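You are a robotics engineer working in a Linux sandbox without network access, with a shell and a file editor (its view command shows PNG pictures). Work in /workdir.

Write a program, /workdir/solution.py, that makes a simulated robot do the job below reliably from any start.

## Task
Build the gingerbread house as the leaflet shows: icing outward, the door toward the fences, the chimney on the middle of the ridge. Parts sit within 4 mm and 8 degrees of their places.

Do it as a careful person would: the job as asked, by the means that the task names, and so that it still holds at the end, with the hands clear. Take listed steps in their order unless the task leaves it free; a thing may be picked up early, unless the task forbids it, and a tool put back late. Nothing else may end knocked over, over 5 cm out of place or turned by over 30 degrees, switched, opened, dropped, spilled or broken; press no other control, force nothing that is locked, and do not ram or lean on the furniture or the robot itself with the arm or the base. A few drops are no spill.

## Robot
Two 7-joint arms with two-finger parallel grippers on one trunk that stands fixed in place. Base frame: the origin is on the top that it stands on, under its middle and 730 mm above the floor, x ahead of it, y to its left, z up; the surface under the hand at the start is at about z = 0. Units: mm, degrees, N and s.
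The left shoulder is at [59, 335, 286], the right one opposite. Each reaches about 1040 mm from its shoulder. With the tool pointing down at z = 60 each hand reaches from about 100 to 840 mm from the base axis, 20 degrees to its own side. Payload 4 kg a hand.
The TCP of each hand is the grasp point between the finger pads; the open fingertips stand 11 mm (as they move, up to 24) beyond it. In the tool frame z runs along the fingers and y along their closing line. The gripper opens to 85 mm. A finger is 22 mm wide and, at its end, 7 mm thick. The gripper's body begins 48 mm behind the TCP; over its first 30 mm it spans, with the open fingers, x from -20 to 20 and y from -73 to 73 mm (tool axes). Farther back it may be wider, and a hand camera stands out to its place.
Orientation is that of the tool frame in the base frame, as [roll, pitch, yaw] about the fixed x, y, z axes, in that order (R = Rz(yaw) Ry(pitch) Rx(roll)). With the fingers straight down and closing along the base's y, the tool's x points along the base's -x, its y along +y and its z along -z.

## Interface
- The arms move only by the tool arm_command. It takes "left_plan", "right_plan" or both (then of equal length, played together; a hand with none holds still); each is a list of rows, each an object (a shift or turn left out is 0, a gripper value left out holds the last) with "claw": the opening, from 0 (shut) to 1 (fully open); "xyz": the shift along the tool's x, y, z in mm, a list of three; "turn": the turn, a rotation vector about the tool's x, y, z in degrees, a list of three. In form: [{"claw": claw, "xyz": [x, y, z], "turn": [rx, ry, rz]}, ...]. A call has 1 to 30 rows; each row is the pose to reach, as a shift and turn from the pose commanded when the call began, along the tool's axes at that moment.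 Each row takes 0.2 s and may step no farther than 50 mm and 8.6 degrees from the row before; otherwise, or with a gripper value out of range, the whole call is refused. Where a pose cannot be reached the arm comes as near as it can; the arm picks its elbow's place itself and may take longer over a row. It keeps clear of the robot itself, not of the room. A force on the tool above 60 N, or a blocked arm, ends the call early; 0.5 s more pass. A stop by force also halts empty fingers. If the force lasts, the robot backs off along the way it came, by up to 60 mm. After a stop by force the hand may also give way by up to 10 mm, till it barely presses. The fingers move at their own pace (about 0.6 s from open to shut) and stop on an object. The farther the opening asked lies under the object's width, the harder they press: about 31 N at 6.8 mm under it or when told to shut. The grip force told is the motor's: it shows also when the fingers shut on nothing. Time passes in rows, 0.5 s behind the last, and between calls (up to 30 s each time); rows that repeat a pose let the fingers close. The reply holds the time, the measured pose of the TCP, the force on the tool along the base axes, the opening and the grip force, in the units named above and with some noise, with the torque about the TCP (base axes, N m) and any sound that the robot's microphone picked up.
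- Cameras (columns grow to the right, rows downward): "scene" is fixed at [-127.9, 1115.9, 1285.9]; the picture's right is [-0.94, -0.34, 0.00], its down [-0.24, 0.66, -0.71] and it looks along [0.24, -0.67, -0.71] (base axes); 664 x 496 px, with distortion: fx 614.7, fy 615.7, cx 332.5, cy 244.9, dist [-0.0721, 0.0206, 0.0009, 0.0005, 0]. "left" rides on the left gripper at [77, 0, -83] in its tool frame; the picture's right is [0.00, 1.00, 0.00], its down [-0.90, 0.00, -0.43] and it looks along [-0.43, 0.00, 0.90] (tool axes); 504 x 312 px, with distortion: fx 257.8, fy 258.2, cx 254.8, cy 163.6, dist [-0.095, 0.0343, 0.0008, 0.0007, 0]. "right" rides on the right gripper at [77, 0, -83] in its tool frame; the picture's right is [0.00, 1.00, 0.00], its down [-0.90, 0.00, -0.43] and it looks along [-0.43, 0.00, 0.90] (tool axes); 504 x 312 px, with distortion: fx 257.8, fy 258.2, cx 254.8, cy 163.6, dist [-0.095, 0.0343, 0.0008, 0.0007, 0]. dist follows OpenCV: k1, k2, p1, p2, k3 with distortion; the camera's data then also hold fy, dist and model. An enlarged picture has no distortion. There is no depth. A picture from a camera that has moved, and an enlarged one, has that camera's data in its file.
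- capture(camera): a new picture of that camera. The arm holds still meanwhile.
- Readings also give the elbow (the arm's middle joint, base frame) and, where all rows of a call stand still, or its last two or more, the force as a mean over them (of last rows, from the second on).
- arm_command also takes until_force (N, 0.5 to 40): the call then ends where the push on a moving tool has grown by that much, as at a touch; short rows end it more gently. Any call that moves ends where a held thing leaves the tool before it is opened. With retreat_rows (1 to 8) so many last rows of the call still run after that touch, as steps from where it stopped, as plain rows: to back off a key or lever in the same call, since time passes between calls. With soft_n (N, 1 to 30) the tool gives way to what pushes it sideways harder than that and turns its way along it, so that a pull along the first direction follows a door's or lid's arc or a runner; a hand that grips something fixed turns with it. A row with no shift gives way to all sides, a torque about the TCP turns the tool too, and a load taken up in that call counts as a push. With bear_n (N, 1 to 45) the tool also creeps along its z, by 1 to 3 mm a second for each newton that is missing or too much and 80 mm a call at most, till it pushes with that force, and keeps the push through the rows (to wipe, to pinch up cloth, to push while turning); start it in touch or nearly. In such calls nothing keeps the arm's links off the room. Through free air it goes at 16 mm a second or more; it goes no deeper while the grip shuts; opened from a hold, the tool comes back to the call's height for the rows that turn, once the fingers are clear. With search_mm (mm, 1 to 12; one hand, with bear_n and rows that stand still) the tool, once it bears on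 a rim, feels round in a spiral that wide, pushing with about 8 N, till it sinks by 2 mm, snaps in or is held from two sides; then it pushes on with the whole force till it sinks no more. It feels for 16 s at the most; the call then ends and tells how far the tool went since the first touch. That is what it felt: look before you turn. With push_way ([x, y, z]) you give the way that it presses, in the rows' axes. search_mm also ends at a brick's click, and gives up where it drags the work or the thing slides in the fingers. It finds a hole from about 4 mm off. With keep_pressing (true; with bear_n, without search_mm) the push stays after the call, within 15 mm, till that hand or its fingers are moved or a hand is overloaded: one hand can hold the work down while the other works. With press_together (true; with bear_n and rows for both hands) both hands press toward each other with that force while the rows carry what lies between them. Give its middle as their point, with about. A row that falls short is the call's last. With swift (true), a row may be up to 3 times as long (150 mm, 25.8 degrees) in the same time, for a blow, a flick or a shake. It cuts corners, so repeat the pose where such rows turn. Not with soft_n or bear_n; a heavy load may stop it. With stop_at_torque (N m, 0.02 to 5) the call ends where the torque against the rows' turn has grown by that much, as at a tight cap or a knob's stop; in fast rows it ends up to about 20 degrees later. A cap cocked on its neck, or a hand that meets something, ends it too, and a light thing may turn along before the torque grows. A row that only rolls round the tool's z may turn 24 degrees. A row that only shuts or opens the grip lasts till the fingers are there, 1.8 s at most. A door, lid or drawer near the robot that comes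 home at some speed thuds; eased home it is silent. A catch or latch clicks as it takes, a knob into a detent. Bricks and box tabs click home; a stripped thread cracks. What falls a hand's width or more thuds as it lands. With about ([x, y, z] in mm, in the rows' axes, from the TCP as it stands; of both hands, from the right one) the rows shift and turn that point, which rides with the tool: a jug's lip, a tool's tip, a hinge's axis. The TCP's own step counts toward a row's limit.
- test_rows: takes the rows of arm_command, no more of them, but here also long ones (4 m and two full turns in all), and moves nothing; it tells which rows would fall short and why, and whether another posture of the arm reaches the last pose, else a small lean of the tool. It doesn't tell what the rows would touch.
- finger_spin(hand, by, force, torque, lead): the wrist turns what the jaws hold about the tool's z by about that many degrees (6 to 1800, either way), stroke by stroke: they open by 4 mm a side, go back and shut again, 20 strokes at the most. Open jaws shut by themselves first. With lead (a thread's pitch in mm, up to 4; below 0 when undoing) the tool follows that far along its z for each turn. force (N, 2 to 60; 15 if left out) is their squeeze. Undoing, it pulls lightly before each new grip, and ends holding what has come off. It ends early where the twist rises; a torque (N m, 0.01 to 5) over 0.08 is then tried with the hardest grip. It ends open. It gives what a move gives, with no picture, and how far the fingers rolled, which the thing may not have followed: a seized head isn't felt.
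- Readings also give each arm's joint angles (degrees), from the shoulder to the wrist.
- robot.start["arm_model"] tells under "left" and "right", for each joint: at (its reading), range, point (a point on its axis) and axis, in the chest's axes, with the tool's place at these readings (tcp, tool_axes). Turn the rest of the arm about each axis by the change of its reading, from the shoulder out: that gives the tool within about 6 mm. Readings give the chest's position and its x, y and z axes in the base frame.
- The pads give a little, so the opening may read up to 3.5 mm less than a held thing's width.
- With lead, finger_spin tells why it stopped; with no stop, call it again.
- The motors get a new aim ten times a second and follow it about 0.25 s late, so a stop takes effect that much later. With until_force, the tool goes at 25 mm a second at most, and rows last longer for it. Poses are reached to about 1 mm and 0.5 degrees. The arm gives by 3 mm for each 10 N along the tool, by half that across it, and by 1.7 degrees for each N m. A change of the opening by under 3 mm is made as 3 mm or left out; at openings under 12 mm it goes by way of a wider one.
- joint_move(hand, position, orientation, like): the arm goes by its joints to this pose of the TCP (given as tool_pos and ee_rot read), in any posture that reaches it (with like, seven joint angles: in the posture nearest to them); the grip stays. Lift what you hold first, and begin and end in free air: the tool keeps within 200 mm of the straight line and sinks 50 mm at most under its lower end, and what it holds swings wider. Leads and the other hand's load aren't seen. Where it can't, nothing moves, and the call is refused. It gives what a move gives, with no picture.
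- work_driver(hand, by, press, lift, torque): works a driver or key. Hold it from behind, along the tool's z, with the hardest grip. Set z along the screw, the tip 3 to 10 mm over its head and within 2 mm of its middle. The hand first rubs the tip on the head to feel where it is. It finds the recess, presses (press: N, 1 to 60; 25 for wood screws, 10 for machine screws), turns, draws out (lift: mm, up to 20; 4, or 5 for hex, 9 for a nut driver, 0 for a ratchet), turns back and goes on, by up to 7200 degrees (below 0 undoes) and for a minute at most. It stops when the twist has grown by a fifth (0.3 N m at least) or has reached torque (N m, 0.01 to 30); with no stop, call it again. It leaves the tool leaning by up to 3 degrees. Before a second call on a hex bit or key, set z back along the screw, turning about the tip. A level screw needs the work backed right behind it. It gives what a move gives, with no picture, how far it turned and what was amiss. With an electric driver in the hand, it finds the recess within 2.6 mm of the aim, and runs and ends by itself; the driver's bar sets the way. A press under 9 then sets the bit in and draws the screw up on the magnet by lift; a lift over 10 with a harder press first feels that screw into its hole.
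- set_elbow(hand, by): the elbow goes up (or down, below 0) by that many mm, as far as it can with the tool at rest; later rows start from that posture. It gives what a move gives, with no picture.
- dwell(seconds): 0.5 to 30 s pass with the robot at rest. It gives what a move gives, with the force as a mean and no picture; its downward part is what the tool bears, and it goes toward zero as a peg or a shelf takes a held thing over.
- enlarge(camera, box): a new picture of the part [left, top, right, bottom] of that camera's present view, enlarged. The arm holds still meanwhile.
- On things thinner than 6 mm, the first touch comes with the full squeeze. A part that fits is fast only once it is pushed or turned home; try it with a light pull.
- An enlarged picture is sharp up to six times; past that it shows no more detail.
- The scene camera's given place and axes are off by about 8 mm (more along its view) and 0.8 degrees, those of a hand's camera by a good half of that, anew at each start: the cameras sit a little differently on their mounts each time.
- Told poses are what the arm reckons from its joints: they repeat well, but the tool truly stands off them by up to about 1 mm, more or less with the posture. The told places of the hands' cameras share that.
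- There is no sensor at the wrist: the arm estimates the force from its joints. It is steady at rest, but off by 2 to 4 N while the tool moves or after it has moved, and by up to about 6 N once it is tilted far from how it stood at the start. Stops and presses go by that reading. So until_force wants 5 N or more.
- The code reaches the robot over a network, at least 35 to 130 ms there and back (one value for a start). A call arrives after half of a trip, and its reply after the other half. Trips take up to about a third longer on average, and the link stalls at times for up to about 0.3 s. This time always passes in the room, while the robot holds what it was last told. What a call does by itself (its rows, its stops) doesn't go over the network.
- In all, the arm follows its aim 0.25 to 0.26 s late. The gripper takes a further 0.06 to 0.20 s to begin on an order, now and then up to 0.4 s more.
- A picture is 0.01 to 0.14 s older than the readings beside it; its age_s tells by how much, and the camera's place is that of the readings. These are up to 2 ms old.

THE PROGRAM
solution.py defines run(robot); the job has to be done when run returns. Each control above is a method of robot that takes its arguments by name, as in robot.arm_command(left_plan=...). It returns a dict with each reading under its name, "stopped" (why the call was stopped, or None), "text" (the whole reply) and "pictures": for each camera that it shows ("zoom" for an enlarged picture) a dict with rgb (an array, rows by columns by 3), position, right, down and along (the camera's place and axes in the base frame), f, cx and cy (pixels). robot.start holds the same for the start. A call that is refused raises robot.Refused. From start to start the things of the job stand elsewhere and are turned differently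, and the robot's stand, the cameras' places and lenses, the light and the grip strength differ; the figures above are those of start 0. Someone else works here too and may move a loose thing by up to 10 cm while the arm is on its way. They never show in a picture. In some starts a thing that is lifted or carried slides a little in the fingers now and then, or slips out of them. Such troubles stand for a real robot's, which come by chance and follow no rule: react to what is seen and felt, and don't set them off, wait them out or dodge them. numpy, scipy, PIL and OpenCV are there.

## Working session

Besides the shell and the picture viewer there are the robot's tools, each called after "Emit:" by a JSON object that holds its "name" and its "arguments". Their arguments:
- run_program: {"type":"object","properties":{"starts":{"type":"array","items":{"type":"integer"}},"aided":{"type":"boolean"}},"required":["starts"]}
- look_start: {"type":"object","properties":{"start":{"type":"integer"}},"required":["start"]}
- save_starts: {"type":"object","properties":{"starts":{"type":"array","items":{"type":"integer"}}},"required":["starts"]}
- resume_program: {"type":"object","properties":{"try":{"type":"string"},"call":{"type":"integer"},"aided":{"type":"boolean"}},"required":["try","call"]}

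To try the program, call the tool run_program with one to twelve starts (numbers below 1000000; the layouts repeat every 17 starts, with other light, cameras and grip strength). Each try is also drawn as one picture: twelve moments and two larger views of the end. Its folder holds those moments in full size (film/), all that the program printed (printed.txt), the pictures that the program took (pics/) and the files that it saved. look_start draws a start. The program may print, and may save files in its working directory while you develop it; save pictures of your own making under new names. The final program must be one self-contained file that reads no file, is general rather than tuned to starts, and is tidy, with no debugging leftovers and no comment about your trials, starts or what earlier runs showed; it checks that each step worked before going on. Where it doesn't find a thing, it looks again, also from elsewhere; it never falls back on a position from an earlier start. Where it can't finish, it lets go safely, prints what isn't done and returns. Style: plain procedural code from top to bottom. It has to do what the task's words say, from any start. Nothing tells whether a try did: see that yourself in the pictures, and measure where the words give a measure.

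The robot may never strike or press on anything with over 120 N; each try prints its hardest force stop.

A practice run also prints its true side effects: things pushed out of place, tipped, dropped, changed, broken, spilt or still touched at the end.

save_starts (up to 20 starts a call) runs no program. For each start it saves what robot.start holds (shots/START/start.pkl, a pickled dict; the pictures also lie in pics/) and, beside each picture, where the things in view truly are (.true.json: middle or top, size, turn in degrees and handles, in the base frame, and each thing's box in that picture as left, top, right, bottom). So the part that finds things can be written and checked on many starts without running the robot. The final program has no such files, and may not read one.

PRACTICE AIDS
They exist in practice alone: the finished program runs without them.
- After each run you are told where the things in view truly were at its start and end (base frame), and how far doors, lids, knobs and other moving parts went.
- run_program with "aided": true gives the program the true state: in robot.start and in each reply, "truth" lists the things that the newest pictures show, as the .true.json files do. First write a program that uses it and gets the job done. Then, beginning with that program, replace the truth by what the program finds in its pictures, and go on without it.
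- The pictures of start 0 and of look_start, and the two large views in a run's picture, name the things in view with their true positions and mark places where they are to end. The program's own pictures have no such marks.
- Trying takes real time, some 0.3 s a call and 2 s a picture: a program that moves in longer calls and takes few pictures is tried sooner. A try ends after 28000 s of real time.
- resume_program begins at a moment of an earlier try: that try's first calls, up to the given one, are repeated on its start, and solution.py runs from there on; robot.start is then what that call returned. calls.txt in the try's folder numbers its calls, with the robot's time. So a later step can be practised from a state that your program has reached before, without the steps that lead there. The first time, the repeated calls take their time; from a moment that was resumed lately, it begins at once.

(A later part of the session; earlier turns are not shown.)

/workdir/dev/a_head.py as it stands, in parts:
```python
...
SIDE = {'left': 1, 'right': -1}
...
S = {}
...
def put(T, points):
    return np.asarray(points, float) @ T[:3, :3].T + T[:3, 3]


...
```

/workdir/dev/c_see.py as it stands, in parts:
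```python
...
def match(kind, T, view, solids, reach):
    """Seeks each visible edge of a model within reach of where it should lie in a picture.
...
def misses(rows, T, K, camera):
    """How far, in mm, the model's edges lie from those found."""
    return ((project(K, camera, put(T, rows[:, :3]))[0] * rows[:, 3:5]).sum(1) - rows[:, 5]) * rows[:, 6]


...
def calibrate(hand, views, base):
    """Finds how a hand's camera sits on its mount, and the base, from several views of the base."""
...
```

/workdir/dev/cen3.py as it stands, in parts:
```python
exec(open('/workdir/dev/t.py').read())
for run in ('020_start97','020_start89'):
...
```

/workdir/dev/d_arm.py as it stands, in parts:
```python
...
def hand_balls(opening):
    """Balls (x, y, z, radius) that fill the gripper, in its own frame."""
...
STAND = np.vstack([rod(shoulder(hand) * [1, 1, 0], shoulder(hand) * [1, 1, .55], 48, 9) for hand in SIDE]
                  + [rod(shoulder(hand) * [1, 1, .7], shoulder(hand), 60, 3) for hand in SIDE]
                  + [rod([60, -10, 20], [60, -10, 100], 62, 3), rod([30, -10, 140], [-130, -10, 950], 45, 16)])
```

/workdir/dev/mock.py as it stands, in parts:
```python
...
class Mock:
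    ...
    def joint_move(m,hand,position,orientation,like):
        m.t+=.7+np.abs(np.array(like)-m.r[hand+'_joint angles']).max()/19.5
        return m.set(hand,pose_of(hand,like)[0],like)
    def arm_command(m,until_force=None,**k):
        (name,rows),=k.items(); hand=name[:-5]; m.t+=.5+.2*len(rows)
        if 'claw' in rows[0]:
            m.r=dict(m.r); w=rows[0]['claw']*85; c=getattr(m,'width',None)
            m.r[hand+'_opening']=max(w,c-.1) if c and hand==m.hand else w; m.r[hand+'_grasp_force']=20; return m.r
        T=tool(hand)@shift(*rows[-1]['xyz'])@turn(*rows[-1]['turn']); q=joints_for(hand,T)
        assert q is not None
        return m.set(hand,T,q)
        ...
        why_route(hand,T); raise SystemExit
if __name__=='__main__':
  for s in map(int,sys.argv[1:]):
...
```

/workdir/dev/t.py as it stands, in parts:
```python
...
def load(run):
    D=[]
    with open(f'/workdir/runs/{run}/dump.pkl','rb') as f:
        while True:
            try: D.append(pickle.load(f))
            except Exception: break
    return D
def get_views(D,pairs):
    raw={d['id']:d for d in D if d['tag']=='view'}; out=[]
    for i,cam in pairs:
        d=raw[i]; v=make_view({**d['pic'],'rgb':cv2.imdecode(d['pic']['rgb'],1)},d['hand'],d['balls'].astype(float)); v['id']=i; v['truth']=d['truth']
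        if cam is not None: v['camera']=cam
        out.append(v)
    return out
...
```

```bash
cd /workdir; cat > solution.py <<'E'
import numpy as np
from scipy.spatial.transform import Rotation
def run(robot):
    for k in range(8):
        m = robot.arm_command(left_plan=[{'xyz': [0, 0, -4]}] * 2) if k > 3 else None
        r = robot.capture(camera='left') if k % 2 else robot.enlarge(camera='left', box=[200, 100, 300, 200])
        p = r['pictures'].get('zoom') or r['pictures']['left']
        if k == 0: print(sorted(r))
        R = Rotation.from_euler('xyz', r['left_ee_rot'], degrees=True).as_matrix()
        C = np.array([p['right'], p['down'], p['along']]).T
        print(m and m['left_tool_pos'], r['left_tool_pos'], r['left_ee_rot'], (np.array(p['position']) - r['left_tool_pos'] - R @ [77, 0, -83]).round(2), Rotation.from_matrix(R.T @ C).as_rotvec(degrees=True).round(2))
E
```

```text
(no output)
```

Emit:
{"name": "resume_program", "arguments": {"try": "020_start97", "call": 431, "aided": true}}

```text
start 97: the program crashed; ended at 710 s after 1 calls; force stops 0; side effects: none; picture: runs/026_start97/film.png
truly, at the start (base frame, mm): door gable middle [470.0, 240.0, 76.0], turned -90.0 degrees; window gable middle [472.0, -300.0, 76.0], turned -90.0 degrees; gingerbread wall middle [412.0, 230.0, 49.0], turned -90.0 degrees; gingerbread wall middle [412.0, -290.0, 49.0], turned -90.0 degrees; gingerbread fir middle [357.0, 290.0, 53.0], turned -90.0 degrees; gingerbread fir middle [357.0, -350.0, 53.0], turned -90.0 degrees; gingerbread fence middle [357.0, 180.0, 32.0], turned -90.0 degrees; gingerbread fence middle [357.0, -240.0, 32.0], turned -90.0 degrees; gingerbread roof middle [248.0, 216.0, 25.0], turned 74.0 degrees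; gingerbread roof middle [232.0, -312.0, 25.0], turned -88.0 degrees; gingerbread chimney middle [429.0, 323.0, 36.0], turned -132.0 degrees; red t-shirt middle [669.0, -317.0, 31.0], its own corners (two of the hem, then the upper outer ends) [[646.0, -346.0, 1.0], [654.0, -283.0, 1.0], [645.0, -230.0, 1.0], [707.0, -356.0, 1.0]], the middle of its top edge [681.0, -295.0, 58.0], 20% lying open; gingerbread leaflet middle [666.0, 17.0, 133.0], turned -91.0 degrees; slotted base middle [332.0, -30.0, 23.0], turned -90.0 degrees; pastry board middle [357.0, -30.0, 13.0], turned -90.0 degrees; folded blue t-shirt middle [658.0, -566.0, 31.0], turned -91.0 degrees
truly, at the end (base frame, mm): door gable middle [315.0, -30.0, 84.0], turned -90.0 degrees; window gable middle [417.0, -30.0, 84.0], turned 90.0 degrees; gingerbread wall middle [367.0, -87.0, 57.0], turned 0.0 degrees; gingerbread fir middle [282.0, 68.0, 61.0], turned -90.0 degrees; gingerbread fir middle [282.0, -128.0, 61.0], turned -90.0 degrees; gingerbread fence middle [357.0, 180.0, 32.0], turned -90.0 degrees; gingerbread fence middle [357.0, -240.0, 32.0], turned -90.0 degrees; gingerbread roof middle [366.0, 14.0, 127.0], turned 90.0 degrees; gingerbread roof middle [367.0, -74.0, 127.0], turned -90.0 degrees; gingerbread chimney middle [367.0, -30.0, 170.0], turned 90.0 degrees; candy lamp middle [279.0, 10.0, 58.0], turned 29.0 degrees; slotted base middle [332.0, -30.0, 23.0], turned -90.0 degrees; pastry board middle [357.0, -30.0, 13.0], turned -90.0 degrees; gingerbread leaflet middle [666.0, 17.0, 133.0], turned -91.0 degrees
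['3.10 times; it has an f, cx and cy of its own', 'pictures', 'stopped', 'text', 'truth']
Traceback (most recent call last):
  File "solution.py", line 9, in run
    R = Rotation.from_euler('xyz', r['left_ee_rot'], degrees=True).as_matrix()
                                   ~^^^^^^^^^^^^^^^
KeyError: 'left_ee_rot'
```

```bash
cd /workdir; cat > solution.py <<'E'
import numpy as np
from scipy.spatial.transform import Rotation
def run(robot):
    def show(tag, m):
        out = []
        for k in range(2):
            r = robot.capture(camera='left')
            p = r['pictures']['left']
            R = Rotation.from_euler('xyz', m['left_ee_rot'], degrees=True).as_matrix()
            C = np.array([p['right'], p['down'], p['along']]).T
            out += [(np.array(p['position']) - m['left_tool_pos'] - R @ [77, 0, -83]).round(2), Rotation.from_matrix(R.T @ C).as_rotvec(degrees=True).round(2)]
        print(tag, m['left_tool_pos'], 'left_ee_rot' in r, *out)
    for k in range(3):
        show('dwell', robot.dwell(seconds=.5))
    for k in range(4):
        show('up', robot.arm_command(left_plan=[{'xyz': [0, 0, -6]}, {'xyz': [0, 0, -12]}]))
    m = robot.dwell(seconds=.5)
    for k in range(4):
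        show('joint', robot.joint_move(hand='left', position=list(np.add(m['left_tool_pos'], [0, 40 * (k % 2), 80 + 20 * k])), orientation=m['left_ee_rot']))
        show(' dwell', robot.dwell(seconds=.5))
E
```

```text
(no output)
```

Emit:
{"name": "resume_program", "arguments": {"try": "020_start97", "call": 431, "aided": true}}

```text
start 97: the program ran to its end; ended at 730 s after 46 calls; force stops 0; side effects: none; picture: runs/027_start97/film.png
truly, at the start (base frame, mm): door gable middle [470.0, 240.0, 76.0], turned -90.0 degrees; window gable middle [472.0, -300.0, 76.0], turned -90.0 degrees; gingerbread wall middle [412.0, 230.0, 49.0], turned -90.0 degrees; gingerbread wall middle [412.0, -290.0, 49.0], turned -90.0 degrees; gingerbread fir middle [357.0, 290.0, 53.0], turned -90.0 degrees; gingerbread fir middle [357.0, -350.0, 53.0], turned -90.0 degrees; gingerbread fence middle [357.0, 180.0, 32.0], turned -90.0 degrees; gingerbread fence middle [357.0, -240.0, 32.0], turned -90.0 degrees; gingerbread roof middle [248.0, 216.0, 25.0], turned 74.0 degrees; gingerbread roof middle [232.0, -312.0, 25.0], turned -88.0 degrees; gingerbread chimney middle [429.0, 323.0, 36.0], turned -132.0 degrees; red t-shirt middle [669.0, -317.0, 31.0], its own corners (two of the hem, then the upper outer ends) [[646.0, -346.0, 1.0], [654.0, -283.0, 1.0], [645.0, -230.0, 1.0], [707.0, -356.0, 1.0]], the middle of its top edge [681.0, -295.0, 58.0], 20% lying open; gingerbread leaflet middle [666.0, 17.0, 133.0], turned -91.0 degrees; slotted base middle [332.0, -30.0, 23.0], turned -90.0 degrees; pastry board middle [357.0, -30.0, 13.0], turned -90.0 degrees; folded blue t-shirt middle [658.0, -566.0, 31.0], turned -91.0 degrees
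truly, at the end (base frame, mm): door gable middle [315.0, -30.0, 84.0], turned -90.0 degrees; window gable middle [417.0, -30.0, 84.0], turned 90.0 degrees; gingerbread wall middle [367.0, -87.0, 57.0], turned 0.0 degrees; gingerbread fir middle [282.0, 68.0, 61.0], turned -90.0 degrees; gingerbread fir middle [282.0, -128.0, 61.0], turned -90.0 degrees; gingerbread fence middle [357.0, 180.0, 32.0], turned -90.0 degrees; gingerbread fence middle [357.0, -240.0, 32.0], turned -90.0 degrees; gingerbread roof middle [366.0, 14.0, 127.0], turned 90.0 degrees; gingerbread roof middle [367.0, -74.0, 127.0], turned -90.0 degrees; gingerbread chimney middle [367.0, -30.0, 170.0], turned 90.0 degrees; candy lamp middle [279.0, 10.0, 58.0], turned 29.0 degrees; slotted base middle [332.0, -30.0, 23.0], turned -90.0 degrees; pastry board middle [357.0, -30.0, 13.0], turned -90.0 degrees; gingerbread leaflet middle [666.0, 17.0, 133.0], turned -91.0 degrees
dwell [356.8, 189.3, 56.9] False [-1.06  0.54  0.69] [-20.05 -20.03  88.35] [-1.06  0.54  0.69] [-20.05 -20.03  88.35]
dwell [356.8, 189.4, 56.9] False [-1.06  0.44  0.69] [-20.05 -20.03  88.35] [-1.06  0.44  0.69] [-20.05 -20.03  88.35]
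dwell [356.8, 189.4, 56.9] False [-1.06  0.44  0.69] [-20.05 -20.03  88.35] [-1.06  0.44  0.69] [-20.05 -20.03  88.35]
up [356.3, 191.1, 68.7] False [-0.51  0.34  0.48] [-20.13 -19.95  88.37] [-0.41  0.44  0.58] [-20.14 -19.96  88.37]
up [356.9, 192.7, 80.9] False [-0.81  0.54  0.38] [-20.12 -19.98  88.34] [-0.81  0.44  0.38] [-20.12 -19.98  88.35]
up [356.5, 194.4, 92.6] False [-0.61  0.34  0.68] [-20.12 -19.93  88.34] [-0.51  0.34  0.68] [-20.12 -19.94  88.34]
up [357.2, 195.7, 105.2] False [-0.81  0.44  0.08] [-20.11 -19.99  88.37] [-0.91  0.44 -0.02] [-20.12 -19.98  88.37]
joint [356.7, 196.1, 184.9] False [-0.51  0.61  0.36] [-20.06 -20.01  88.4 ] [-0.51  0.61  0.36] [-20.07 -20.    88.4 ]
 dwell [356.6, 196.0, 184.5] False [-0.56  0.61  0.46] [-20.03 -20.03  88.39] [-0.56  0.61  0.46] [-20.04 -20.04  88.39]
joint [357.1, 235.9, 204.1] False [-0.51  0.61  0.96] [-20.04 -19.97  88.42] [-0.41  0.71  1.06] [-20.06 -19.97  88.4 ]
 dwell [357.2, 235.9, 204.3] False [-0.86  0.51  0.66] [-20.04 -20.04  88.4 ] [-0.86  0.51  0.66] [-20.04 -20.04  88.4 ]
joint [356.3, 195.7, 224.7] False [-0.4   0.58  0.47] [-20.05 -19.92  88.38] [-0.4   0.78  0.47] [-20.05 -19.9   88.36]
 dwell [356.3, 196.2, 224.4] False [-0.56  0.31  0.46] [-20.04 -20.02  88.4 ] [-0.56  0.41  0.46] [-20.04 -20.02  88.4 ]
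joint [356.3, 236.1, 244.7] False [-0.53  0.25  0.65] [-20.14 -20.03  88.45] [-0.63  0.05  0.65] [-20.16 -20.04  88.47]
 dwell [356.3, 235.6, 244.4] False [-0.56  0.51  0.86] [-20.05 -20.02  88.39] [-0.56  0.51  0.86] [-20.05 -20.02  88.39]
```

```bash
cd /workdir/dev; cat d_arm.py
```

```text
# ---------------------------------------------------------------- the arms

UPPER, FORE, HAND = 421., 314., 310.
LIMITS = np.array([[-168, -40, -168, 12, -168, -113, -168], [168, 100, 168, 143, 168, 113, 168]])
PARKS = [(0, -10, 0, 85, 0, 75), (0, -15, 0, 75, 0, 40)]


def shoulder(hand):
    return np.array([60., 330. * SIDE[hand], 286.])


def tool(hand):
    T = shift(*S['reading'][hand + '_tool_pos'])
    T[:3, :3] = Rotation.from_euler('xyz', S['reading'][hand + '_ee_rot'], degrees=True).as_matrix()
    return T


def leeway(q):
    """How far joint angles stay from their limits and from a straight wrist."""
    return min((q - LIMITS[0]).min(), (LIMITS[1] - q).min(), np.abs(q[..., 5]).min() - 8)


def joints_for(hand, T):
    """Joint angles that reach a pose with the elbow up, or None."""
    m = SIDE[hand]
    w = T[:3, 3] - HAND * T[:3, 2] - shoulder(hand)
    d = np.linalg.norm(w)
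    if not 200 < d < UPPER + FORE:
        return None
    swing = np.degrees(np.arctan2(w[1], w[0]))
    lift = np.degrees(np.arccos(w[2] / d) - np.arccos((UPPER ** 2 + d * d - FORE ** 2) / (2 * UPPER * d)))
    bend = np.degrees(np.arccos((d * d - UPPER ** 2 - FORE ** 2) / (2 * UPPER * FORE)))
    W = (turn(z=swing) @ turn(y=lift + bend))[:3, :3].T @ T[:3, :3] * [-1, -1, 1]
    a, b, c = np.degrees([np.arctan2(W[1, 2], W[0, 2]), np.arccos(np.clip(W[2, 2], -1, 1)), np.arctan2(W[2, 1], -W[2, 0])])
    if abs(a) > 110:
        a, b, c = a - 180 * np.sign(a), -b, c - 180 * np.sign(c)
    q = np.array([-m * swing, lift, 0, bend, m * a, b, m * c])
    return q if leeway(q) > 0 else None


def forward(hand, T):
    """Joint angles that reach a pose without swinging the elbow back toward the camera's pole, or None."""
    q = joints_for(hand, T)
    return q if q is not None and abs(q[0]) < 100 and leeway(q) > 3 else None


def pose_of(hand, q):
    """The tool's pose and the elbow's place for given joint angles."""
    m = SIDE[hand]
    elbow = shift(*shoulder(hand)) @ turn(z=-m * q[0]) @ turn(y=q[1]) @ shift(z=UPPER)
    wrist = elbow @ turn(z=m * q[2]) @ turn(y=q[3]) @ shift(z=FORE)
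    return wrist @ turn(z=m * q[4]) @ turn(y=q[5]) @ turn(z=m * q[6] + 180) @ shift(z=HAND), elbow[:3, 3]


def fingertip(opening):
    return 24 - 13 * (opening / 85) ** 2.2


def hand_balls(opening):
    """Balls (x, y, z, radius) that fill the gripper, in its own frame."""
    tip, h = fingertip(opening), opening / 2
    finger = [(x, h + 3.7, tip - z, 3.7) for x in (-7.5, 0, 7.5) for z in (3.7, 10, 17, 24, 31, 38)]
    finger += [(x, h + 9, tip - z, 5) for x in (-5, 5) for z in (28, 38)]
    knuckle, elbow = (h + 8, tip - 47), (h + 25, tip - 51.5)
    outer = [knuckle, *np.linspace(elbow, (55 + .155 * h, -64 - .56 * h), 9)]
    finger += [(x, y, z, 7.5) for x in (-7.5, 7.5) for y, z in outer]
    finger += [(x, y, z, 8) for x in (-11.5, 11.5) for y, z in np.linspace(knuckle, (13, -77), 5)[1:4]]
    finger += [(0, 42, -76 - .25 * h, 13), (0, 16, -80, 22)]
    body = [(0, 0, -115, 42), (0, 0, -160, 46), (0, 0, -205, 48), (0, 0, -255, 48), (0, 0, -HAND, 55),
            (81, 0, -106, 22), (55, 0, -122, 18), (-45, 0, -107, 20)]
    return np.array(finger + [(x, -y, z, r) for x, y, z, r in finger] + body)


def moved_balls(T, balls):
    return np.c_[put(T, balls[:, :3]), balls[:, 3]]


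def rod(a, b, radius, n):
    return np.c_[np.linspace(a, b, n), np.full(n, radius)]


def link_balls(hand, T, elbow):
    return np.vstack([rod(shoulder(hand), elbow, 58, 9)[3:], rod(elbow, put(T, [0, 0, -HAND]), 52, 7)[1:-1]])


def arm_balls(hand):
    T, r = tool(hand), S['reading']
    return np.vstack([moved_balls(T, hand_balls(r[hand + '_opening'])), link_balls(hand, T, np.array(r[hand + '_elbow']))])


STAND = np.vstack([rod(shoulder(hand) * [1, 1, 0], shoulder(hand) * [1, 1, .55], 48, 9) for hand in SIDE]
                  + [rod(shoulder(hand) * [1, 1, .7], shoulder(hand), 60, 3) for hand in SIDE]
                  + [rod([60, -10, 20], [60, -10, 100], 62, 3), rod([30, -10, 140], [-130, -10, 950], 45, 16)])
```

```bash
cd /workdir/dev; cat > cen4.py <<'E'
exec(open('/workdir/dev/t.py').read())
import glob
NB=len(hand_balls(85)); NA=NB+11
def tool_from(d):
    o=len(STAND)+(NA if d['hand']=='right' else 0)
    B=d['balls'][o:o+NB,:3].astype(float)[-8:]; A=hand_balls(85)[-8:,:3]
    R=Rotation.align_vectors(B-B.mean(0),A-A.mean(0))[0].as_matrix(); T=np.eye(4); T[:3,:3]=R; T[:3,3]=B.mean(0)-R@A.mean(0); return T
if __name__=='__main__':
  for run in sorted(glob.glob('/workdir/runs/020_start*'))[:int(sys.argv[1])]:
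    D=load(run.split('/')[-1]); raw=[d for d in D if d['tag']=='view']
    Bt=[t['centre'] for d in raw for t in d['truth'] if t['name']=='slotted base'][0]
    st=[d for d in D if d['tag']=='stock'][0]; 
    for hand in SIDE:
        own=[d for d in raw if d['hand']==hand]; ids=[d['id'] for d in own if d['id']>3 or 'dist' in d['pic']]
        cal=[d for d in own[1:] if 'dist' in d['pic']][:5]; res=[]
        offs=np.array([np.array(d['pic']['position'])-put(tool_from(d),[77,0,-83]) for d in own])
        for mode in ('told','tool'):
            S.update(st['state']); S['mount']={h:np.zeros(6) for h in SIDE}
            V=get_views(D,[(d['id'],None) for d in cal])
            for v,d in zip(V,cal):
                if mode=='tool': v['told'][:3,3]=put(tool_from(d),[77,0,-83])
            b,sh=calibrate(hand,V,st['state']['base'])
            e=[]
            for v in V:
                r=match('base',b,v,[],1.5); m=misses(r,b,v['K'],v['camera']); e.append(np.abs(m[r[:,7]>.2]))
            res.append('%s err %s rms %.3f m %s'%(mode,(b[:3,3]-[Bt[0],Bt[1],34]).round(1),np.concatenate(e).mean(),S['mount'][hand][:3].round(1)))
        print(run.split('start')[1],hand[0],*res,'off',offs.mean(0).round(1),offs.std(0).round(1))
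E
python3 cen4.py 7
```

```text
/workdir/dev/cen4.py:7: RuntimeWarning: Mean of empty slice.
  R=Rotation.align_vectors(B-B.mean(0),A-A.mean(0))[0].as_matrix(); T=np.eye(4); T[:3,:3]=R; T[:3,3]=B.mean(0)-R@A.mean(0); return T
numpy/_core/_methods.py:136: RuntimeWarning: invalid value encountered in divide
  ret = um.true_divide(
Traceback (most recent call last):
  File "/workdir/dev/cen4.py", line 16, in <module>
    offs=np.array([np.array(d['pic']['position'])-put(tool_from(d),[77,0,-83]) for d in own])
                                                      ~~~~~~~~~^^^
  File "/workdir/dev/cen4.py", line 7, in tool_from
    R=Rotation.align_vectors(B-B.mean(0),A-A.mean(0))[0].as_matrix(); T=np.eye(4); T[:3,:3]=R; T[:3,3]=B.mean(0)-R@A.mean(0); return T
      ~~~~~~~~~~~~~~~~~~~~~~^^^^^^^^^^^^^^^^^^^^^^^^^
  File "scipy/spatial/transform/_rotation.pyx", line 3516, in scipy.spatial.transform._rotation.Rotation.align_vectors
ValueError: Expected inputs `a` and `b` to have same shapes, got (0, 3) and (8, 3) respectively.
```

```bash
cd /workdir/dev; sed -i "s/raw=\[d for d in D if d\['tag'\]=='view'\]/raw=[d for d in D if d['tag']=='view' and len(d['balls'])>100]/" cen4.py; python3 cen4.py 7
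```

```text
105 l told err [ 0.3 -0.4  0.1] rms 0.327 m [-2.2 -0.1  3. ] tool err [0.1 0.2 0.3] rms 0.337 m [-2.6  0.2  2.7] off [ 0.3 -0.5  0.5] [0.2 0.2 0.2]
105 r told err [ 0.3  0.7 -0. ] rms 0.216 m [ 3.4 -1.9  2.5] tool err [-0.1 -0.  -0.2] rms 0.215 m [ 3.1 -2.1  3.2] off [ 0.5  0.7 -0.5] [0.2 0.2 0.2]
113 l told err [-0.2 -0.7  0.7] rms 0.278 m [-5.   1.2 -2.1] tool err [-0.2  0.2 -0.6] rms 0.278 m [-5.   1.1 -1.4] off [ 0.1 -0.7  0.7] [0.2 0.2 0.2]
113 r told err [ 1.   0.3 -0.4] rms 0.261 m [-2.6  1.7  2.2] tool err [-0.  -0.  -0.3] rms 0.302 m [-2.3  1.3  2.7] off [ 1.3  0.4 -0.8] [0.2 0.2 0.2]
121 l told err [0.1 0.4 0.8] rms 0.217 m [-2.3  0.2 -2.4] tool err [-0.7  0.1  0.2] rms 0.223 m [-2.6  0.3 -2.4] off [0.7 0.2 0.6] [0.2 0.2 0.2]
121 r told err [-1.6  0.9 -0.3] rms 0.185 m [ 4.1 -3.4  9.2] tool err [-1.1 -0.2  0.1] rms 0.222 m [ 4.1 -3.3  9.4] off [-0.6  1.1 -0.7] [0.2 0.2 0.2]
129 l told err [-0.2  0.4  2.5] rms 0.232 m [1.6 2.  3.1] tool err [-0.5  0.9  1.3] rms 0.230 m [1.7 1.9 3.7] off [ 0.4 -0.5  0.5] [0.2 0.2 0.2]
129 r told err [-0.   1.2  0.2] rms 0.203 m [ 4.2  0.3 -6.7] tool err [-0.7  0.3  0.7] rms 0.173 m [ 4.3  0.3 -6.5] off [ 0.6  0.9 -0.5] [0.2 0.2 0.2]
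137 l told err [-0.6  0.6  0.9] rms 0.399 m [ 1.8 -5.6 10.8] tool err [-0.4 -0.   0.9] rms 0.408 m [ 1.5 -5.  10.6] off [-0.3  0.4  0.5] [0.2 0.2 0.2]
137 r told err [-1.  -2.2  0.8] rms 0.267 m [-0.9  3.7  4.8] tool err [-0.5 -1.6  1. ] rms 0.295 m [-0.7  3.7  5. ] off [-0.6 -0.6 -0.5] [0.2 0.2 0.2]
145 l told err [0.  1.2 1.2] rms 0.187 m [ 0.4 -0.1  4.4] tool err [-0.5  0.4  0.2] rms 0.188 m [ 0.6 -0.2  4.6] off [0.5 0.8 0.7] [0.2 0.2 0.2]
145 r told err [-1.5  0.4  0.1] rms 0.255 m [-1.5 -0.5  3.8] tool err [-0.2 -0.   1.1] rms 0.294 m [-1.6 -0.5  3.7] off [-1.4  0.3 -0.8] [0.2 0.3 0.2]
153 l told err [0.3 0.1 0.8] rms 0.189 m [ 1.   0.2 -1.1] tool err [ 1.  -0.1  0. ] rms 0.211 m [ 0.6  0.2 -0.8] off [-0.7  0.1  0.5] [0.2 0.2 0.2]
153 r told err [-1.  -1.4  0.1] rms 0.308 m [0.5 2.7 2.3] tool err [-1.3 -0.2  0.6] rms 0.307 m [0.8 2.6 2.5] off [ 0.2 -1.1 -0.7] [0.2 0.2 0.2]
```

```bash
cd /workdir/runs; sed -n '/== door gable/,/== window/p;/== chimney/,/== left fir/p' 020_start121/log.txt | grep -v "still" | cut -c1-215; sed -n '/== door gable/,/== window/p' 020_start169/log.txt | grep "sits\|sink" | cut -c1-215
```

```text
  86 == door gable call 44 real 179
 110   confirm True v[26, 27] n1 sure 0.78 moved [ 0.2  0.1  0.5  0.4 -0.2  0.2] true [470, 240, 76] yaw -90 tilt 0 err [ 2.  -0.   0.6]
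 110   grip left w 7 lean 0 yaw -90
 123   squeeze True 6.2 6.8 5.0
 136     held v[30, 31] n1 sure 0.89 moved [ 0.4  0.2 -0.8 -0.1 -0.1 -0.3] | goal [ 0.6  0.1 40.8 -0.2 -0.1 -0.1] true [316, -30, 125] yaw -90 tilt 0 err [ 0.6  1.  -0.2]
 139     held v[32, 33] n1 sure 0.90 moved [-0.   0.1 -0.3 -0.   0.1 -0. ] | goal [ 0.4  0.6 17.4 -0.2 -0.1 -0.1] true [315, -29, 102] yaw -90 tilt 0 err [ 1.5  0.4 -0.6]
 139   lined True [ 0.4  0.6 -0.6 -0.2 -0.1 -0.1]
 141     held v[34, 35] n1 sure 0.88 moved [-0.4 -0.5  0.4 -0.1  0.2 -0. ] | goal [ 0.2 -0.1  9.7 -0.3  0.1 -0.2] true [316, -30, 94] yaw -90 tilt 0 err [ 0.5  0.9 -0.2]
 143     held v[36, 37] n1 sure 0.88 moved [ 0.1  0.2 -0.5 -0.1 -0.1  0. ] | goal [-0.  -0.   0.3 -0.4  0.1 -0.2] true [315, -29, 84] yaw -90 tilt 0 err [1.2 0.1 0.4]
 143   sink door gable True [-0.  -0.   0.3 -0.4  0.1 -0.2] 5.9
 149   sits door gable False [2.7 2.5] v[38, 39] n1 sure 0.89 moved [-0.1  0.6 -0.2  0.5  2.5  0.1] true [318, -29, 84] yaw -90 tilt 3 err [0.9 0.1 0.1]
 158   confirm True v[40, 41] n1 sure 0.88 moved [ 0.2  0.1  0.3  0.  -0.1  0. ] true [318, -29, 84] yaw -90 tilt 3 err [ 0.6  0.6 -1.3]
 158   grip right w 7 lean 0 yaw -90
 184   squeeze True 6 6.8 3.0
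 195     held v[44, 45] n1 sure 0.88 moved [ 1.2 -1.6  1.5 -0.8 -0.6 -0.4] | goal [ 0.8 -1.4 42.6 -0.7 -0.5 -0.4] true [315, -31, 127] yaw -90 tilt 0 err [ 1.4  1.  -0.4]
 198     held v[46, 47] n1 sure 0.88 moved [-0.1  0.2 -0.3  0.2 -0.   0. ] | goal [-0.4  0.3 16.8  0.2  0.2  0.2] true [315, -30, 101] yaw -90 tilt 1 err [ 1.1  0.7 -0.1]
 198   lined True [-0.4  0.3 -1.2  0.2  0.2  0.2]
 200     held v[48, 49] n1 sure 0.90 moved [ 0.1  0.2  0.1  0.1 -0.3  0.2] | goal [ 0.2  0.8 10.4  0.4 -0.2  0.4] true [315, -30, 94] yaw -90 tilt 1 err [1.2 1.  0.5]
 202     held v[50, 51] n1 sure 0.89 moved [-0.1 -0.3 -0.1 -0.2  0.1  0. ] | goal [ 0.3  0.7  0.2  0.2 -0.1  0.4] true [315, -30, 84] yaw -90 tilt 0 err [1.3 1.  0.2]
 202   sink door gable True [ 0.3  0.7  0.2  0.2 -0.1  0.4] 3.1
 208   sits door gable True [0.3 0.4] v[52, 53] n1 sure 0.90 moved [-0.1 -0.6 -0.3 -0.3  0.1 -0. ] true [316, -30, 84] yaw -90 tilt 0 err [ 0.4  0.8 -0. ]
 208 == window gable call 117 real 365
 548 == chimney call 328 real 960
 567   confirm True v[136, 137] n1 sure 0.94 moved [-0.1 -1.   0.9  0.  -0.1 -0.2] true [375, 356, 36] yaw -31 tilt 0 err [0.1 0.3 0.3]
 567   grip left w 28.5 lean 0 yaw -31
 580   #344 arm_command ['stopped in row 2 (left hand): the held thing left the tool; the commanded pose is now the measured one']
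 592   squeeze True 23.5 24.8 7.1
 604     held v[140, 141] n1 sure 0.69 moved [ 0.6  1.6 -0.9  0.5 -0.1 -0.1] | goal [ 0.6  2.  30.2  0.5 -0.1  0.1] true [366, -29, 201] yaw -90 tilt 0 err [ 0.9  1.4 -0.6]
 607     held v[142, 143] n1 sure 0.67 moved [ 0.2 -0.2 -0.  -0.1 -0.3 -0.2] | goal [ 0.5 -0.2  7.  -0.1 -0.4 -0.1] true [366, -31, 177] yaw -90 tilt 1 err [0.7 1.4 0.2]
 607   lined True [ 0.5 -0.2 -0.  -0.1 -0.4 -0.1]
 609     held v[144, 145] n21 sure 0.63 moved [-0.  -2.2  0.3 -2.2 -0.   0.4] | goal [ 0.5 -2.4  0.5 -2.2 -0.5  0.3] true [366, -31, 171] yaw -90 tilt 1 err [ 0.6  0.1 -0.3]
 609   sink chimney True [ 0.5 -2.4 -0.  -2.2 -0.5  0.3] 6.7
 615   sits chimney False [1. 5.] v[146, 147] n5 sure 0.64 moved [ 1.1  0.7  0.2  0.4 -3.9 -1.7] true [366, -30, 170] yaw -90 tilt 0 err [ 0.1 -0.3  0.7]
 624   confirm True v[148, 149] n1 sure 0.69 moved [-0.7  0.2  2.2  1.1  1.8  2.9] true [366, -30, 170] yaw -90 tilt 0 err [-2.5  1.5 -0.3]
 624   grip right w 28.5 lean 0 yaw -90
 646   squeeze True 24.3 25.2 3.4
 654     held v[152, 153] n1 sure 0.71 moved [ 0.6 -1.8  0.6 -0.8 -0.1 -0.3] | goal [ 0.4 -2.1 31.6 -0.6 -0.1 -0.2] true [366, -31, 202] yaw -90 tilt 1 err [ 0.7 -0.3 -0.2]
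 657     held v[154, 155] n1 sure 0.71 moved [ 0.   0.3 -0.   0.2  0.6  0.3] | goal [-0.   0.3  6.6 -0.   0.6 -0. ] true [366, -29, 177] yaw -90 tilt 1 err [ 0.5 -0.2 -0.2]
 657   lined True [-0.   0.3 -0.4 -0.   0.6 -0. ]
 659     held v[156, 157] n1 sure 0.69 moved [-0.1  0.3 -0.1  0.3  0.3 -0. ] | goal [-0.1  0.6  1.   0.3  1.1 -0. ] true [366, -29, 171] yaw -90 tilt 1 err [0.6 0.  0.2]
 659   sink chimney True [-0.1  0.6  0.5  0.3  1.1 -0. ] 2.6
 664   sits chimney False [2.4 0.4] v[158, 159] n1 sure 0.71 moved [-2.3 -1.  -1.2 -0.6 -1.   0.3] true [366, -30, 170] yaw -90 tilt 0 err [-2.1  0.3 -0. ]
 676   confirm True v[160, 161] n1 sure 0.66 moved [ 1.1 -2.8  3.2 -0.  -0.7  4.3] true [366, -30, 170] yaw -90 tilt 0 err [-0.4  1.2 -1.1]
 676   grip right w 28.5 lean 0 yaw 90
 700   squeeze True 23.5 24.8 6.3
 706     held v[164, 165] n1 sure 0.74 moved [-0.5 -0.1  1.  -0.8 -0.2  0.1] | goal [-0.6 -0.3 31.9 -0.9 -0.2  0.3] true [367, -30, 202] yaw -90 tilt 1 err [-1.3  0.7  0.1]
 709     held v[166, 167] n21 sure 0.65 moved [-0.3 -0.3 -0.1 -0.   0.  -0.4] | goal [ 0.   0.1  6.8 -0.   0.1 -0.6] true [368, -30, 177] yaw -91 tilt 0 err [-1.6  0.7  0. ]
 709   lined True [ 0.   0.1 -0.2 -0.   0.1 -0.6]
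 712     held v[168, 169] n1 sure 0.66 moved [ 0.   0.3  0.1  0.  -0.2 -0.2] | goal [-0.2  0.1  0.4 -0.  -0.1 -0.8] true [368, -30, 171] yaw -91 tilt 0 err [-2.   0.6 -0.4]
 712   sink chimney True [-0.2  0.1 -0.1 -0.  -0.1 -0.8] 6.5
 718   sits chimney True [1.2 2.9] v[170, 171] n1 sure 0.69 moved [ 1.8  0.6  0.4 -0.3 -2.7  1.4] true [368, -30, 170] yaw -90 tilt 0 err [-1.3  1.3  1. ]
 718 == left fir call 445 real 1228
 139   sink door gable True [-0.2 -0.1 -0.  -0.3 -0.2  0.1] 2.4
 144   sits door gable False [2.4 2.2] v[38, 39] n1 sure 0.97 moved [ 0.4 -0.1 -0.5  0.4 -2.1 -0.1] true [313, 20, 84] yaw -90 tilt 2 err [ 1.4  0.2 -0.8]
 182   sink door gable True [ 0.1  0.3 -0.4 -0.1  0.   0.1] 3.8
 188   sits door gable True [0.7 0.2] v[52, 53] n1 sure 0.90 moved [ 0.1 -0.1 -0.2  0.2 -0.2 -0.1] true [315, 20, 84] yaw -90 tilt 0 err [ 1.7  0.6 -0.9]
```

```bash
cd /workdir/runs; sed -n '/== chimney/,/== left fir/p' 020_start73/log.txt | grep -v "still" | cut -c1-200;  sed -n '/== chimney/,/== left fir/p' 020_start169/log.txt | grep -v "still" | cut -c1-150 | head -12
```

```text
 484 == chimney call 309 real 851
 496   confirm True v[136, 137] n1 sure 0.81 moved [ 0.1  0.  -0.8 -1.   1.3 -0. ] true [132, 284, 17] yaw -135 tilt 88 err [-1.3 -0.4 -0.8]
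 496   HITCH there is no room to take it
 502   confirm True v[138, 139] n1 sure 0.83 moved [ 0.8  0.4  0.6 -0.1 -0.2  0.1] true [132, 284, 17] yaw -135 tilt 88 err [-1.1 -0.7 -0.4]
 502   grip right w 47 lean 90 yaw -46
 534   squeeze True 44.1 46.1 4.0
 536   HANDOVER chimney call 330
 536   HITCH there is no way to set it down
 549     held v[142, 143] n21 sure 0.64 moved [-0.2  0.1  1.3 -0.1  0.8  1.9] | goal [-170.5  330.8  -88.1   81.9  -34.5  -33.2] true [131, 285, 59] yaw -130 tilt 88 err [-0.9 -2.8 -0.1]
 554     held v[144, 145] n21 sure 0.60 moved [0.1 0.4 0.4 0.1 0.3 0.7] | goal [-169.4  331.3 -112.    82.7  -34.3  -34.4] true [132, 286, 35] yaw -175 tilt 88 err [-0.9 -3.1 -0.3]
 556     held v[146, 147] n21 sure 0.58 moved [ 0.3  0.  -0.4  0.2  0.1  0. ] | goal [-168.3  331.8 -112.3   82.7  -33.9  -35.4] true [133, 287, 34] yaw 178 tilt 88 err [-1.  -3.5  0.5]
 556   lined True [ 0.6  0.1 -0.7 -0.1  0.   0. ]
 559     held v[148, 149] n21 sure 0.59 moved [-0.3  0.5 -0.1  0.   0.1 -0.1] | goal [-169.3  332.3 -120.4   82.7  -33.8  -35.3] true [132, 287, 26] yaw 178 tilt 88 err [-0.9 -3.   0.4]
 562     held v[150, 151] n21 sure 0.51 moved [-0.2 -0.5  0.2  0.2  0.4 -0.5] | goal [-168.8  332.  -129.4   83.4  -33.1  -35.4] true [132, 286, 17] yaw 177 tilt 88 err [-0.3 -2.5  0.3]
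 562   sink chimney True [ 0.1  0.5 -0.4  0.3  0.6 -0.7] 3.9
 576   confirm True v[152, 153] n1 sure 0.78 moved [ 0.   0.5 -0.3  0.   0.2  0.1] true [132, 287, 17] yaw -136 tilt 88 err [-1.1 -1.8 -1. ]
 576   grip right w 47 lean 90 yaw -44
 589   squeeze True 44.7 46.4 3.9
 591   HANDOVER chimney call 363
 606     held v[156, 157] n1 sure 0.73 moved [-0.6  2.3  0.1 -0.6  0.9  0.5] | goal [ 54.  137.   82.9  -1.6 -44.9  41.6] true [279, -161, 246] yaw 126 tilt 45 err [-0.2 -1.7 -0.1]
 610     held v[158, 159] n1 sure 0.86 moved [-0.6 -0.2 -0.  -0.2  0.1  2.7] | goal [ 53.8 136.6  82.5  -2.8 -45.   44.1] true [279, -161, 246] yaw 126 tilt 45 err [-0.  -1.3 -0.5]
 616   squeeze True 26.2 28.8 4.7
 622     held v[160, 161] n1 sure 0.90 moved [ 0.4  0.1  1.3 -1.8 -0.   1. ] | goal [ 53.  136.4  83.9  -4.9 -45.7  44.5] true [279, -161, 247] yaw 128 tilt 44 err [ 1.3 -1.7 -0.3]
 633     held v[162, 163] n1 sure 0.91 moved [ 0.4 -0.3 -0.2 -1.1 -0.6 -0.3] | goal [ 0.1 -0.8 30.3 -1.1 -0.5 -0.2] true [318, -30, 200] yaw 89 tilt 1 err [-0.9 -1.5 -0.2]
 636     held v[164, 165] n1 sure 0.91 moved [ 0.2  0.4 -0.3  0.5 -0.3 -0.2] | goal [ 0.4  0.5  6.6  0.5 -0.4 -0.4] true [318, -29, 176] yaw 89 tilt 1 err [-0.5 -1.9  0.1]
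 636   lined True [ 0.4  0.5 -0.4  0.5 -0.4 -0.4]
 638     held v[166, 167] n1 sure 0.91 moved [ 0.1 -0.   0.2  0.  -0.   0.3] | goal [ 0.2 -0.1  0.7  0.4 -0.5 -0.1] true [318, -30, 170] yaw 89 tilt 1 err [-0.7 -1.4  0.2]
 638   sink chimney True [ 0.2 -0.1  0.2  0.4 -0.5 -0.1] 3.0
 643   sits chimney True [0.8 0.3] v[168, 169] n1 sure 0.88 moved [ 0.2  0.3 -1.3 -0.3  0.7 -0. ] true [317, -30, 170] yaw 90 tilt 0 err [ 0.8 -1.  -1.1]
 643 == left fir call 399 real 1145
 558 == chimney call 340 real 990
 572   confirm True v[140, 141] n1 sure 0.82 moved [ 0.2  0.2 -0.7 -0.   0.  -0.2] true [185, 427, 17] yaw 155 tilt 88 err [0.3 0.4 0.5]
 572   grip left w 26.0 lean 120 yaw -25
 594   squeeze True 23.7 24.9 7.3
 596   HANDOVER chimney call 356
 596 REFUSED joint_move it found no way there; nothing moved
 596   HITCH it found no way there; nothing moved
 596   HANDOVER chimney call 356
 612     held v[144, 145] n1 sure 0.74 moved [-0.2  0.6 -0.9  0.6 -0.5  0.8] | goal [-139.8 -175.4    4.5   69.9   43.4   -7.6] true [238, -177, 154] 
 627     held v[146, 147] n1 sure 0.72 moved [ 0.2 -0.8  0.8 -0.9  0.3 -0.3] | goal [-139.7 -176.3    4.    68.9   43.8   -7.3] true [238, -177, 154] 
 633   squeeze True 32.2 34.4 5.9
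 638     held v[148, 149] n1 sure 0.80 moved [ 0.1 -0.4 -0.1 -0.3 -0.2 -0.3] | goal [-139.8 -176.2    3.6   68.5   43.8   -7.6] true [238, -176, 154] 
```

```bash
cd /workdir/runs; sed -n '/== left wall/,/== right wall/p' 020_start169/log.txt | cut -c1-190 | head -14; for s in 81 105 145; do grep -B3 -A2 "HITCH it slipped" 020_start$s/log.txt | cut -c1-170; done
```

```text
 254 == left wall call 155 real 448
 264   confirm True v[72, 73] n1 sure 0.88 moved [-0.8 -1.6  1.5 -0.2 -0.3 -0.3] true [412, 280, 49] yaw -90 tilt 0 err [0.8 0.1 0.5]
 264   grip left w 7 lean 0 yaw 90
 274   still True v74 [ 0.1  0.2 -0.2  0.1  0.2  0.1] true [412, 280, 49] yaw -90 tilt 0 err [1.  0.4 0.3]
 279   still True v75 [-0.1 -0.1  0.1 -0.  -0.  -0. ] true [412, 280, 49] yaw -90 tilt 0 err [0.9 0.2 0.4]
 280   squeeze True 6.2 6.7 3.5
 280   #170 arm_command ['stopped in row 6 (left hand): the held thing left the tool; the commanded pose is now the measured one']
 282   HITCH it slipped out of the fingers
 289   likely wall ['6.42 [413 280  49]', '0.63 [413 242  49]', '0.40 [366 429  38]', '0.18 [558 301  18]']
 301   confirm True v[80, 81] n1 sure 0.91 moved [-0.5  0.5  0.9  0.1  0.   0. ] true [412, 280, 49] yaw -90 tilt 0 err [ 0.8 -0.4  0. ]
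 301   grip left w 7 lean 0 yaw 90
 306   still True v82 [-0.1 -0.  -0.   0.   0.1  0. ] true [412, 280, 49] yaw -90 tilt 0 err [ 0.8 -0.4  0. ]
 311   still True v83 [-0.  -0.  -0.  -0.   0.1 -0. ] true [412, 280, 49] yaw -90 tilt 0 err [ 0.8 -0.4 -0. ]
 317   squeeze True 6 6.7 3.1
 409   still True v97 [ 1.2 -0.  -1.7  0.1  0.1 -0.1] true [222, 261, 25] yaw 51 tilt 0 err [ 1.   0.3 -1.6]
 411   squeeze True 18 20.1 8.6
 411   #247 arm_command ['stopped in row 4 (right hand): the held thing left the tool; the commanded pose is now the measured one']
 412   HITCH it slipped out of the fingers
 424   likely roof ['5.33 [222 260  25]', '0.71 [224 242  25]', '0.00 [263 228  25]', '0.00 [283 212  25]']
 436   confirm True v[102, 103] n1 sure 0.94 moved [ 0.3 -0.2  0.5  0.1 -0.  -0. ] true [222, 261, 25] yaw 52 tilt 0 err [ 0.1 -0.7  0.3]
 408   still True v97 [-0.  -0.  -0.   0.  -0.1 -0.1] true [212, 216, 25] yaw 158 tilt 0 err [ 0.4  0.3 -0.5]
 410   squeeze True 18 20.0 7.2
 411   #231 joint_move ['stopped (right hand): the held thing left the tool; the commanded pose is now the measured one']
 414   HITCH it slipped out of the fingers
 424   likely roof ['5.37 [260 184  25]', '0.52 [263 166  25]', '0.35 [278 187  25]', '0.21 [275 205  25]']
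 434   confirm True v[102, 103] n1 sure 0.92 moved [-0.  -0.  -0.1 -0.2  0.1 -0.1] true [259, 184, 25] yaw 144 tilt 0 err [ 0.6 -0.1 -0.2]
 443   still True v111 [ 0.1  0.  -0.1 -0.   0.   0. ] true [267, -265, 25] yaw 0 tilt 0 err [-1.3  0.5 -0.6]
 444   squeeze True 18 20.0 7.7
 448   #269 joint_move ['stopped (right hand): the held thing left the tool; the commanded pose is now the measured one']
 451   HITCH it slipped out of the fingers
 457   likely roof ['4.48 [ 312 -199   57]', '0.59 [ 316 -225   32]', '0.00 [ 356 -235   27]', '0.00 [ 359 -251   14]']
 468   confirm True v[116, 117] n1 sure 0.90 moved [ 0.3  0.6  0.6  0.1 -0.  -0. ] true [314, -199, 57] yaw 15 tilt 10 err [-1.8  0.3  0.3]
```

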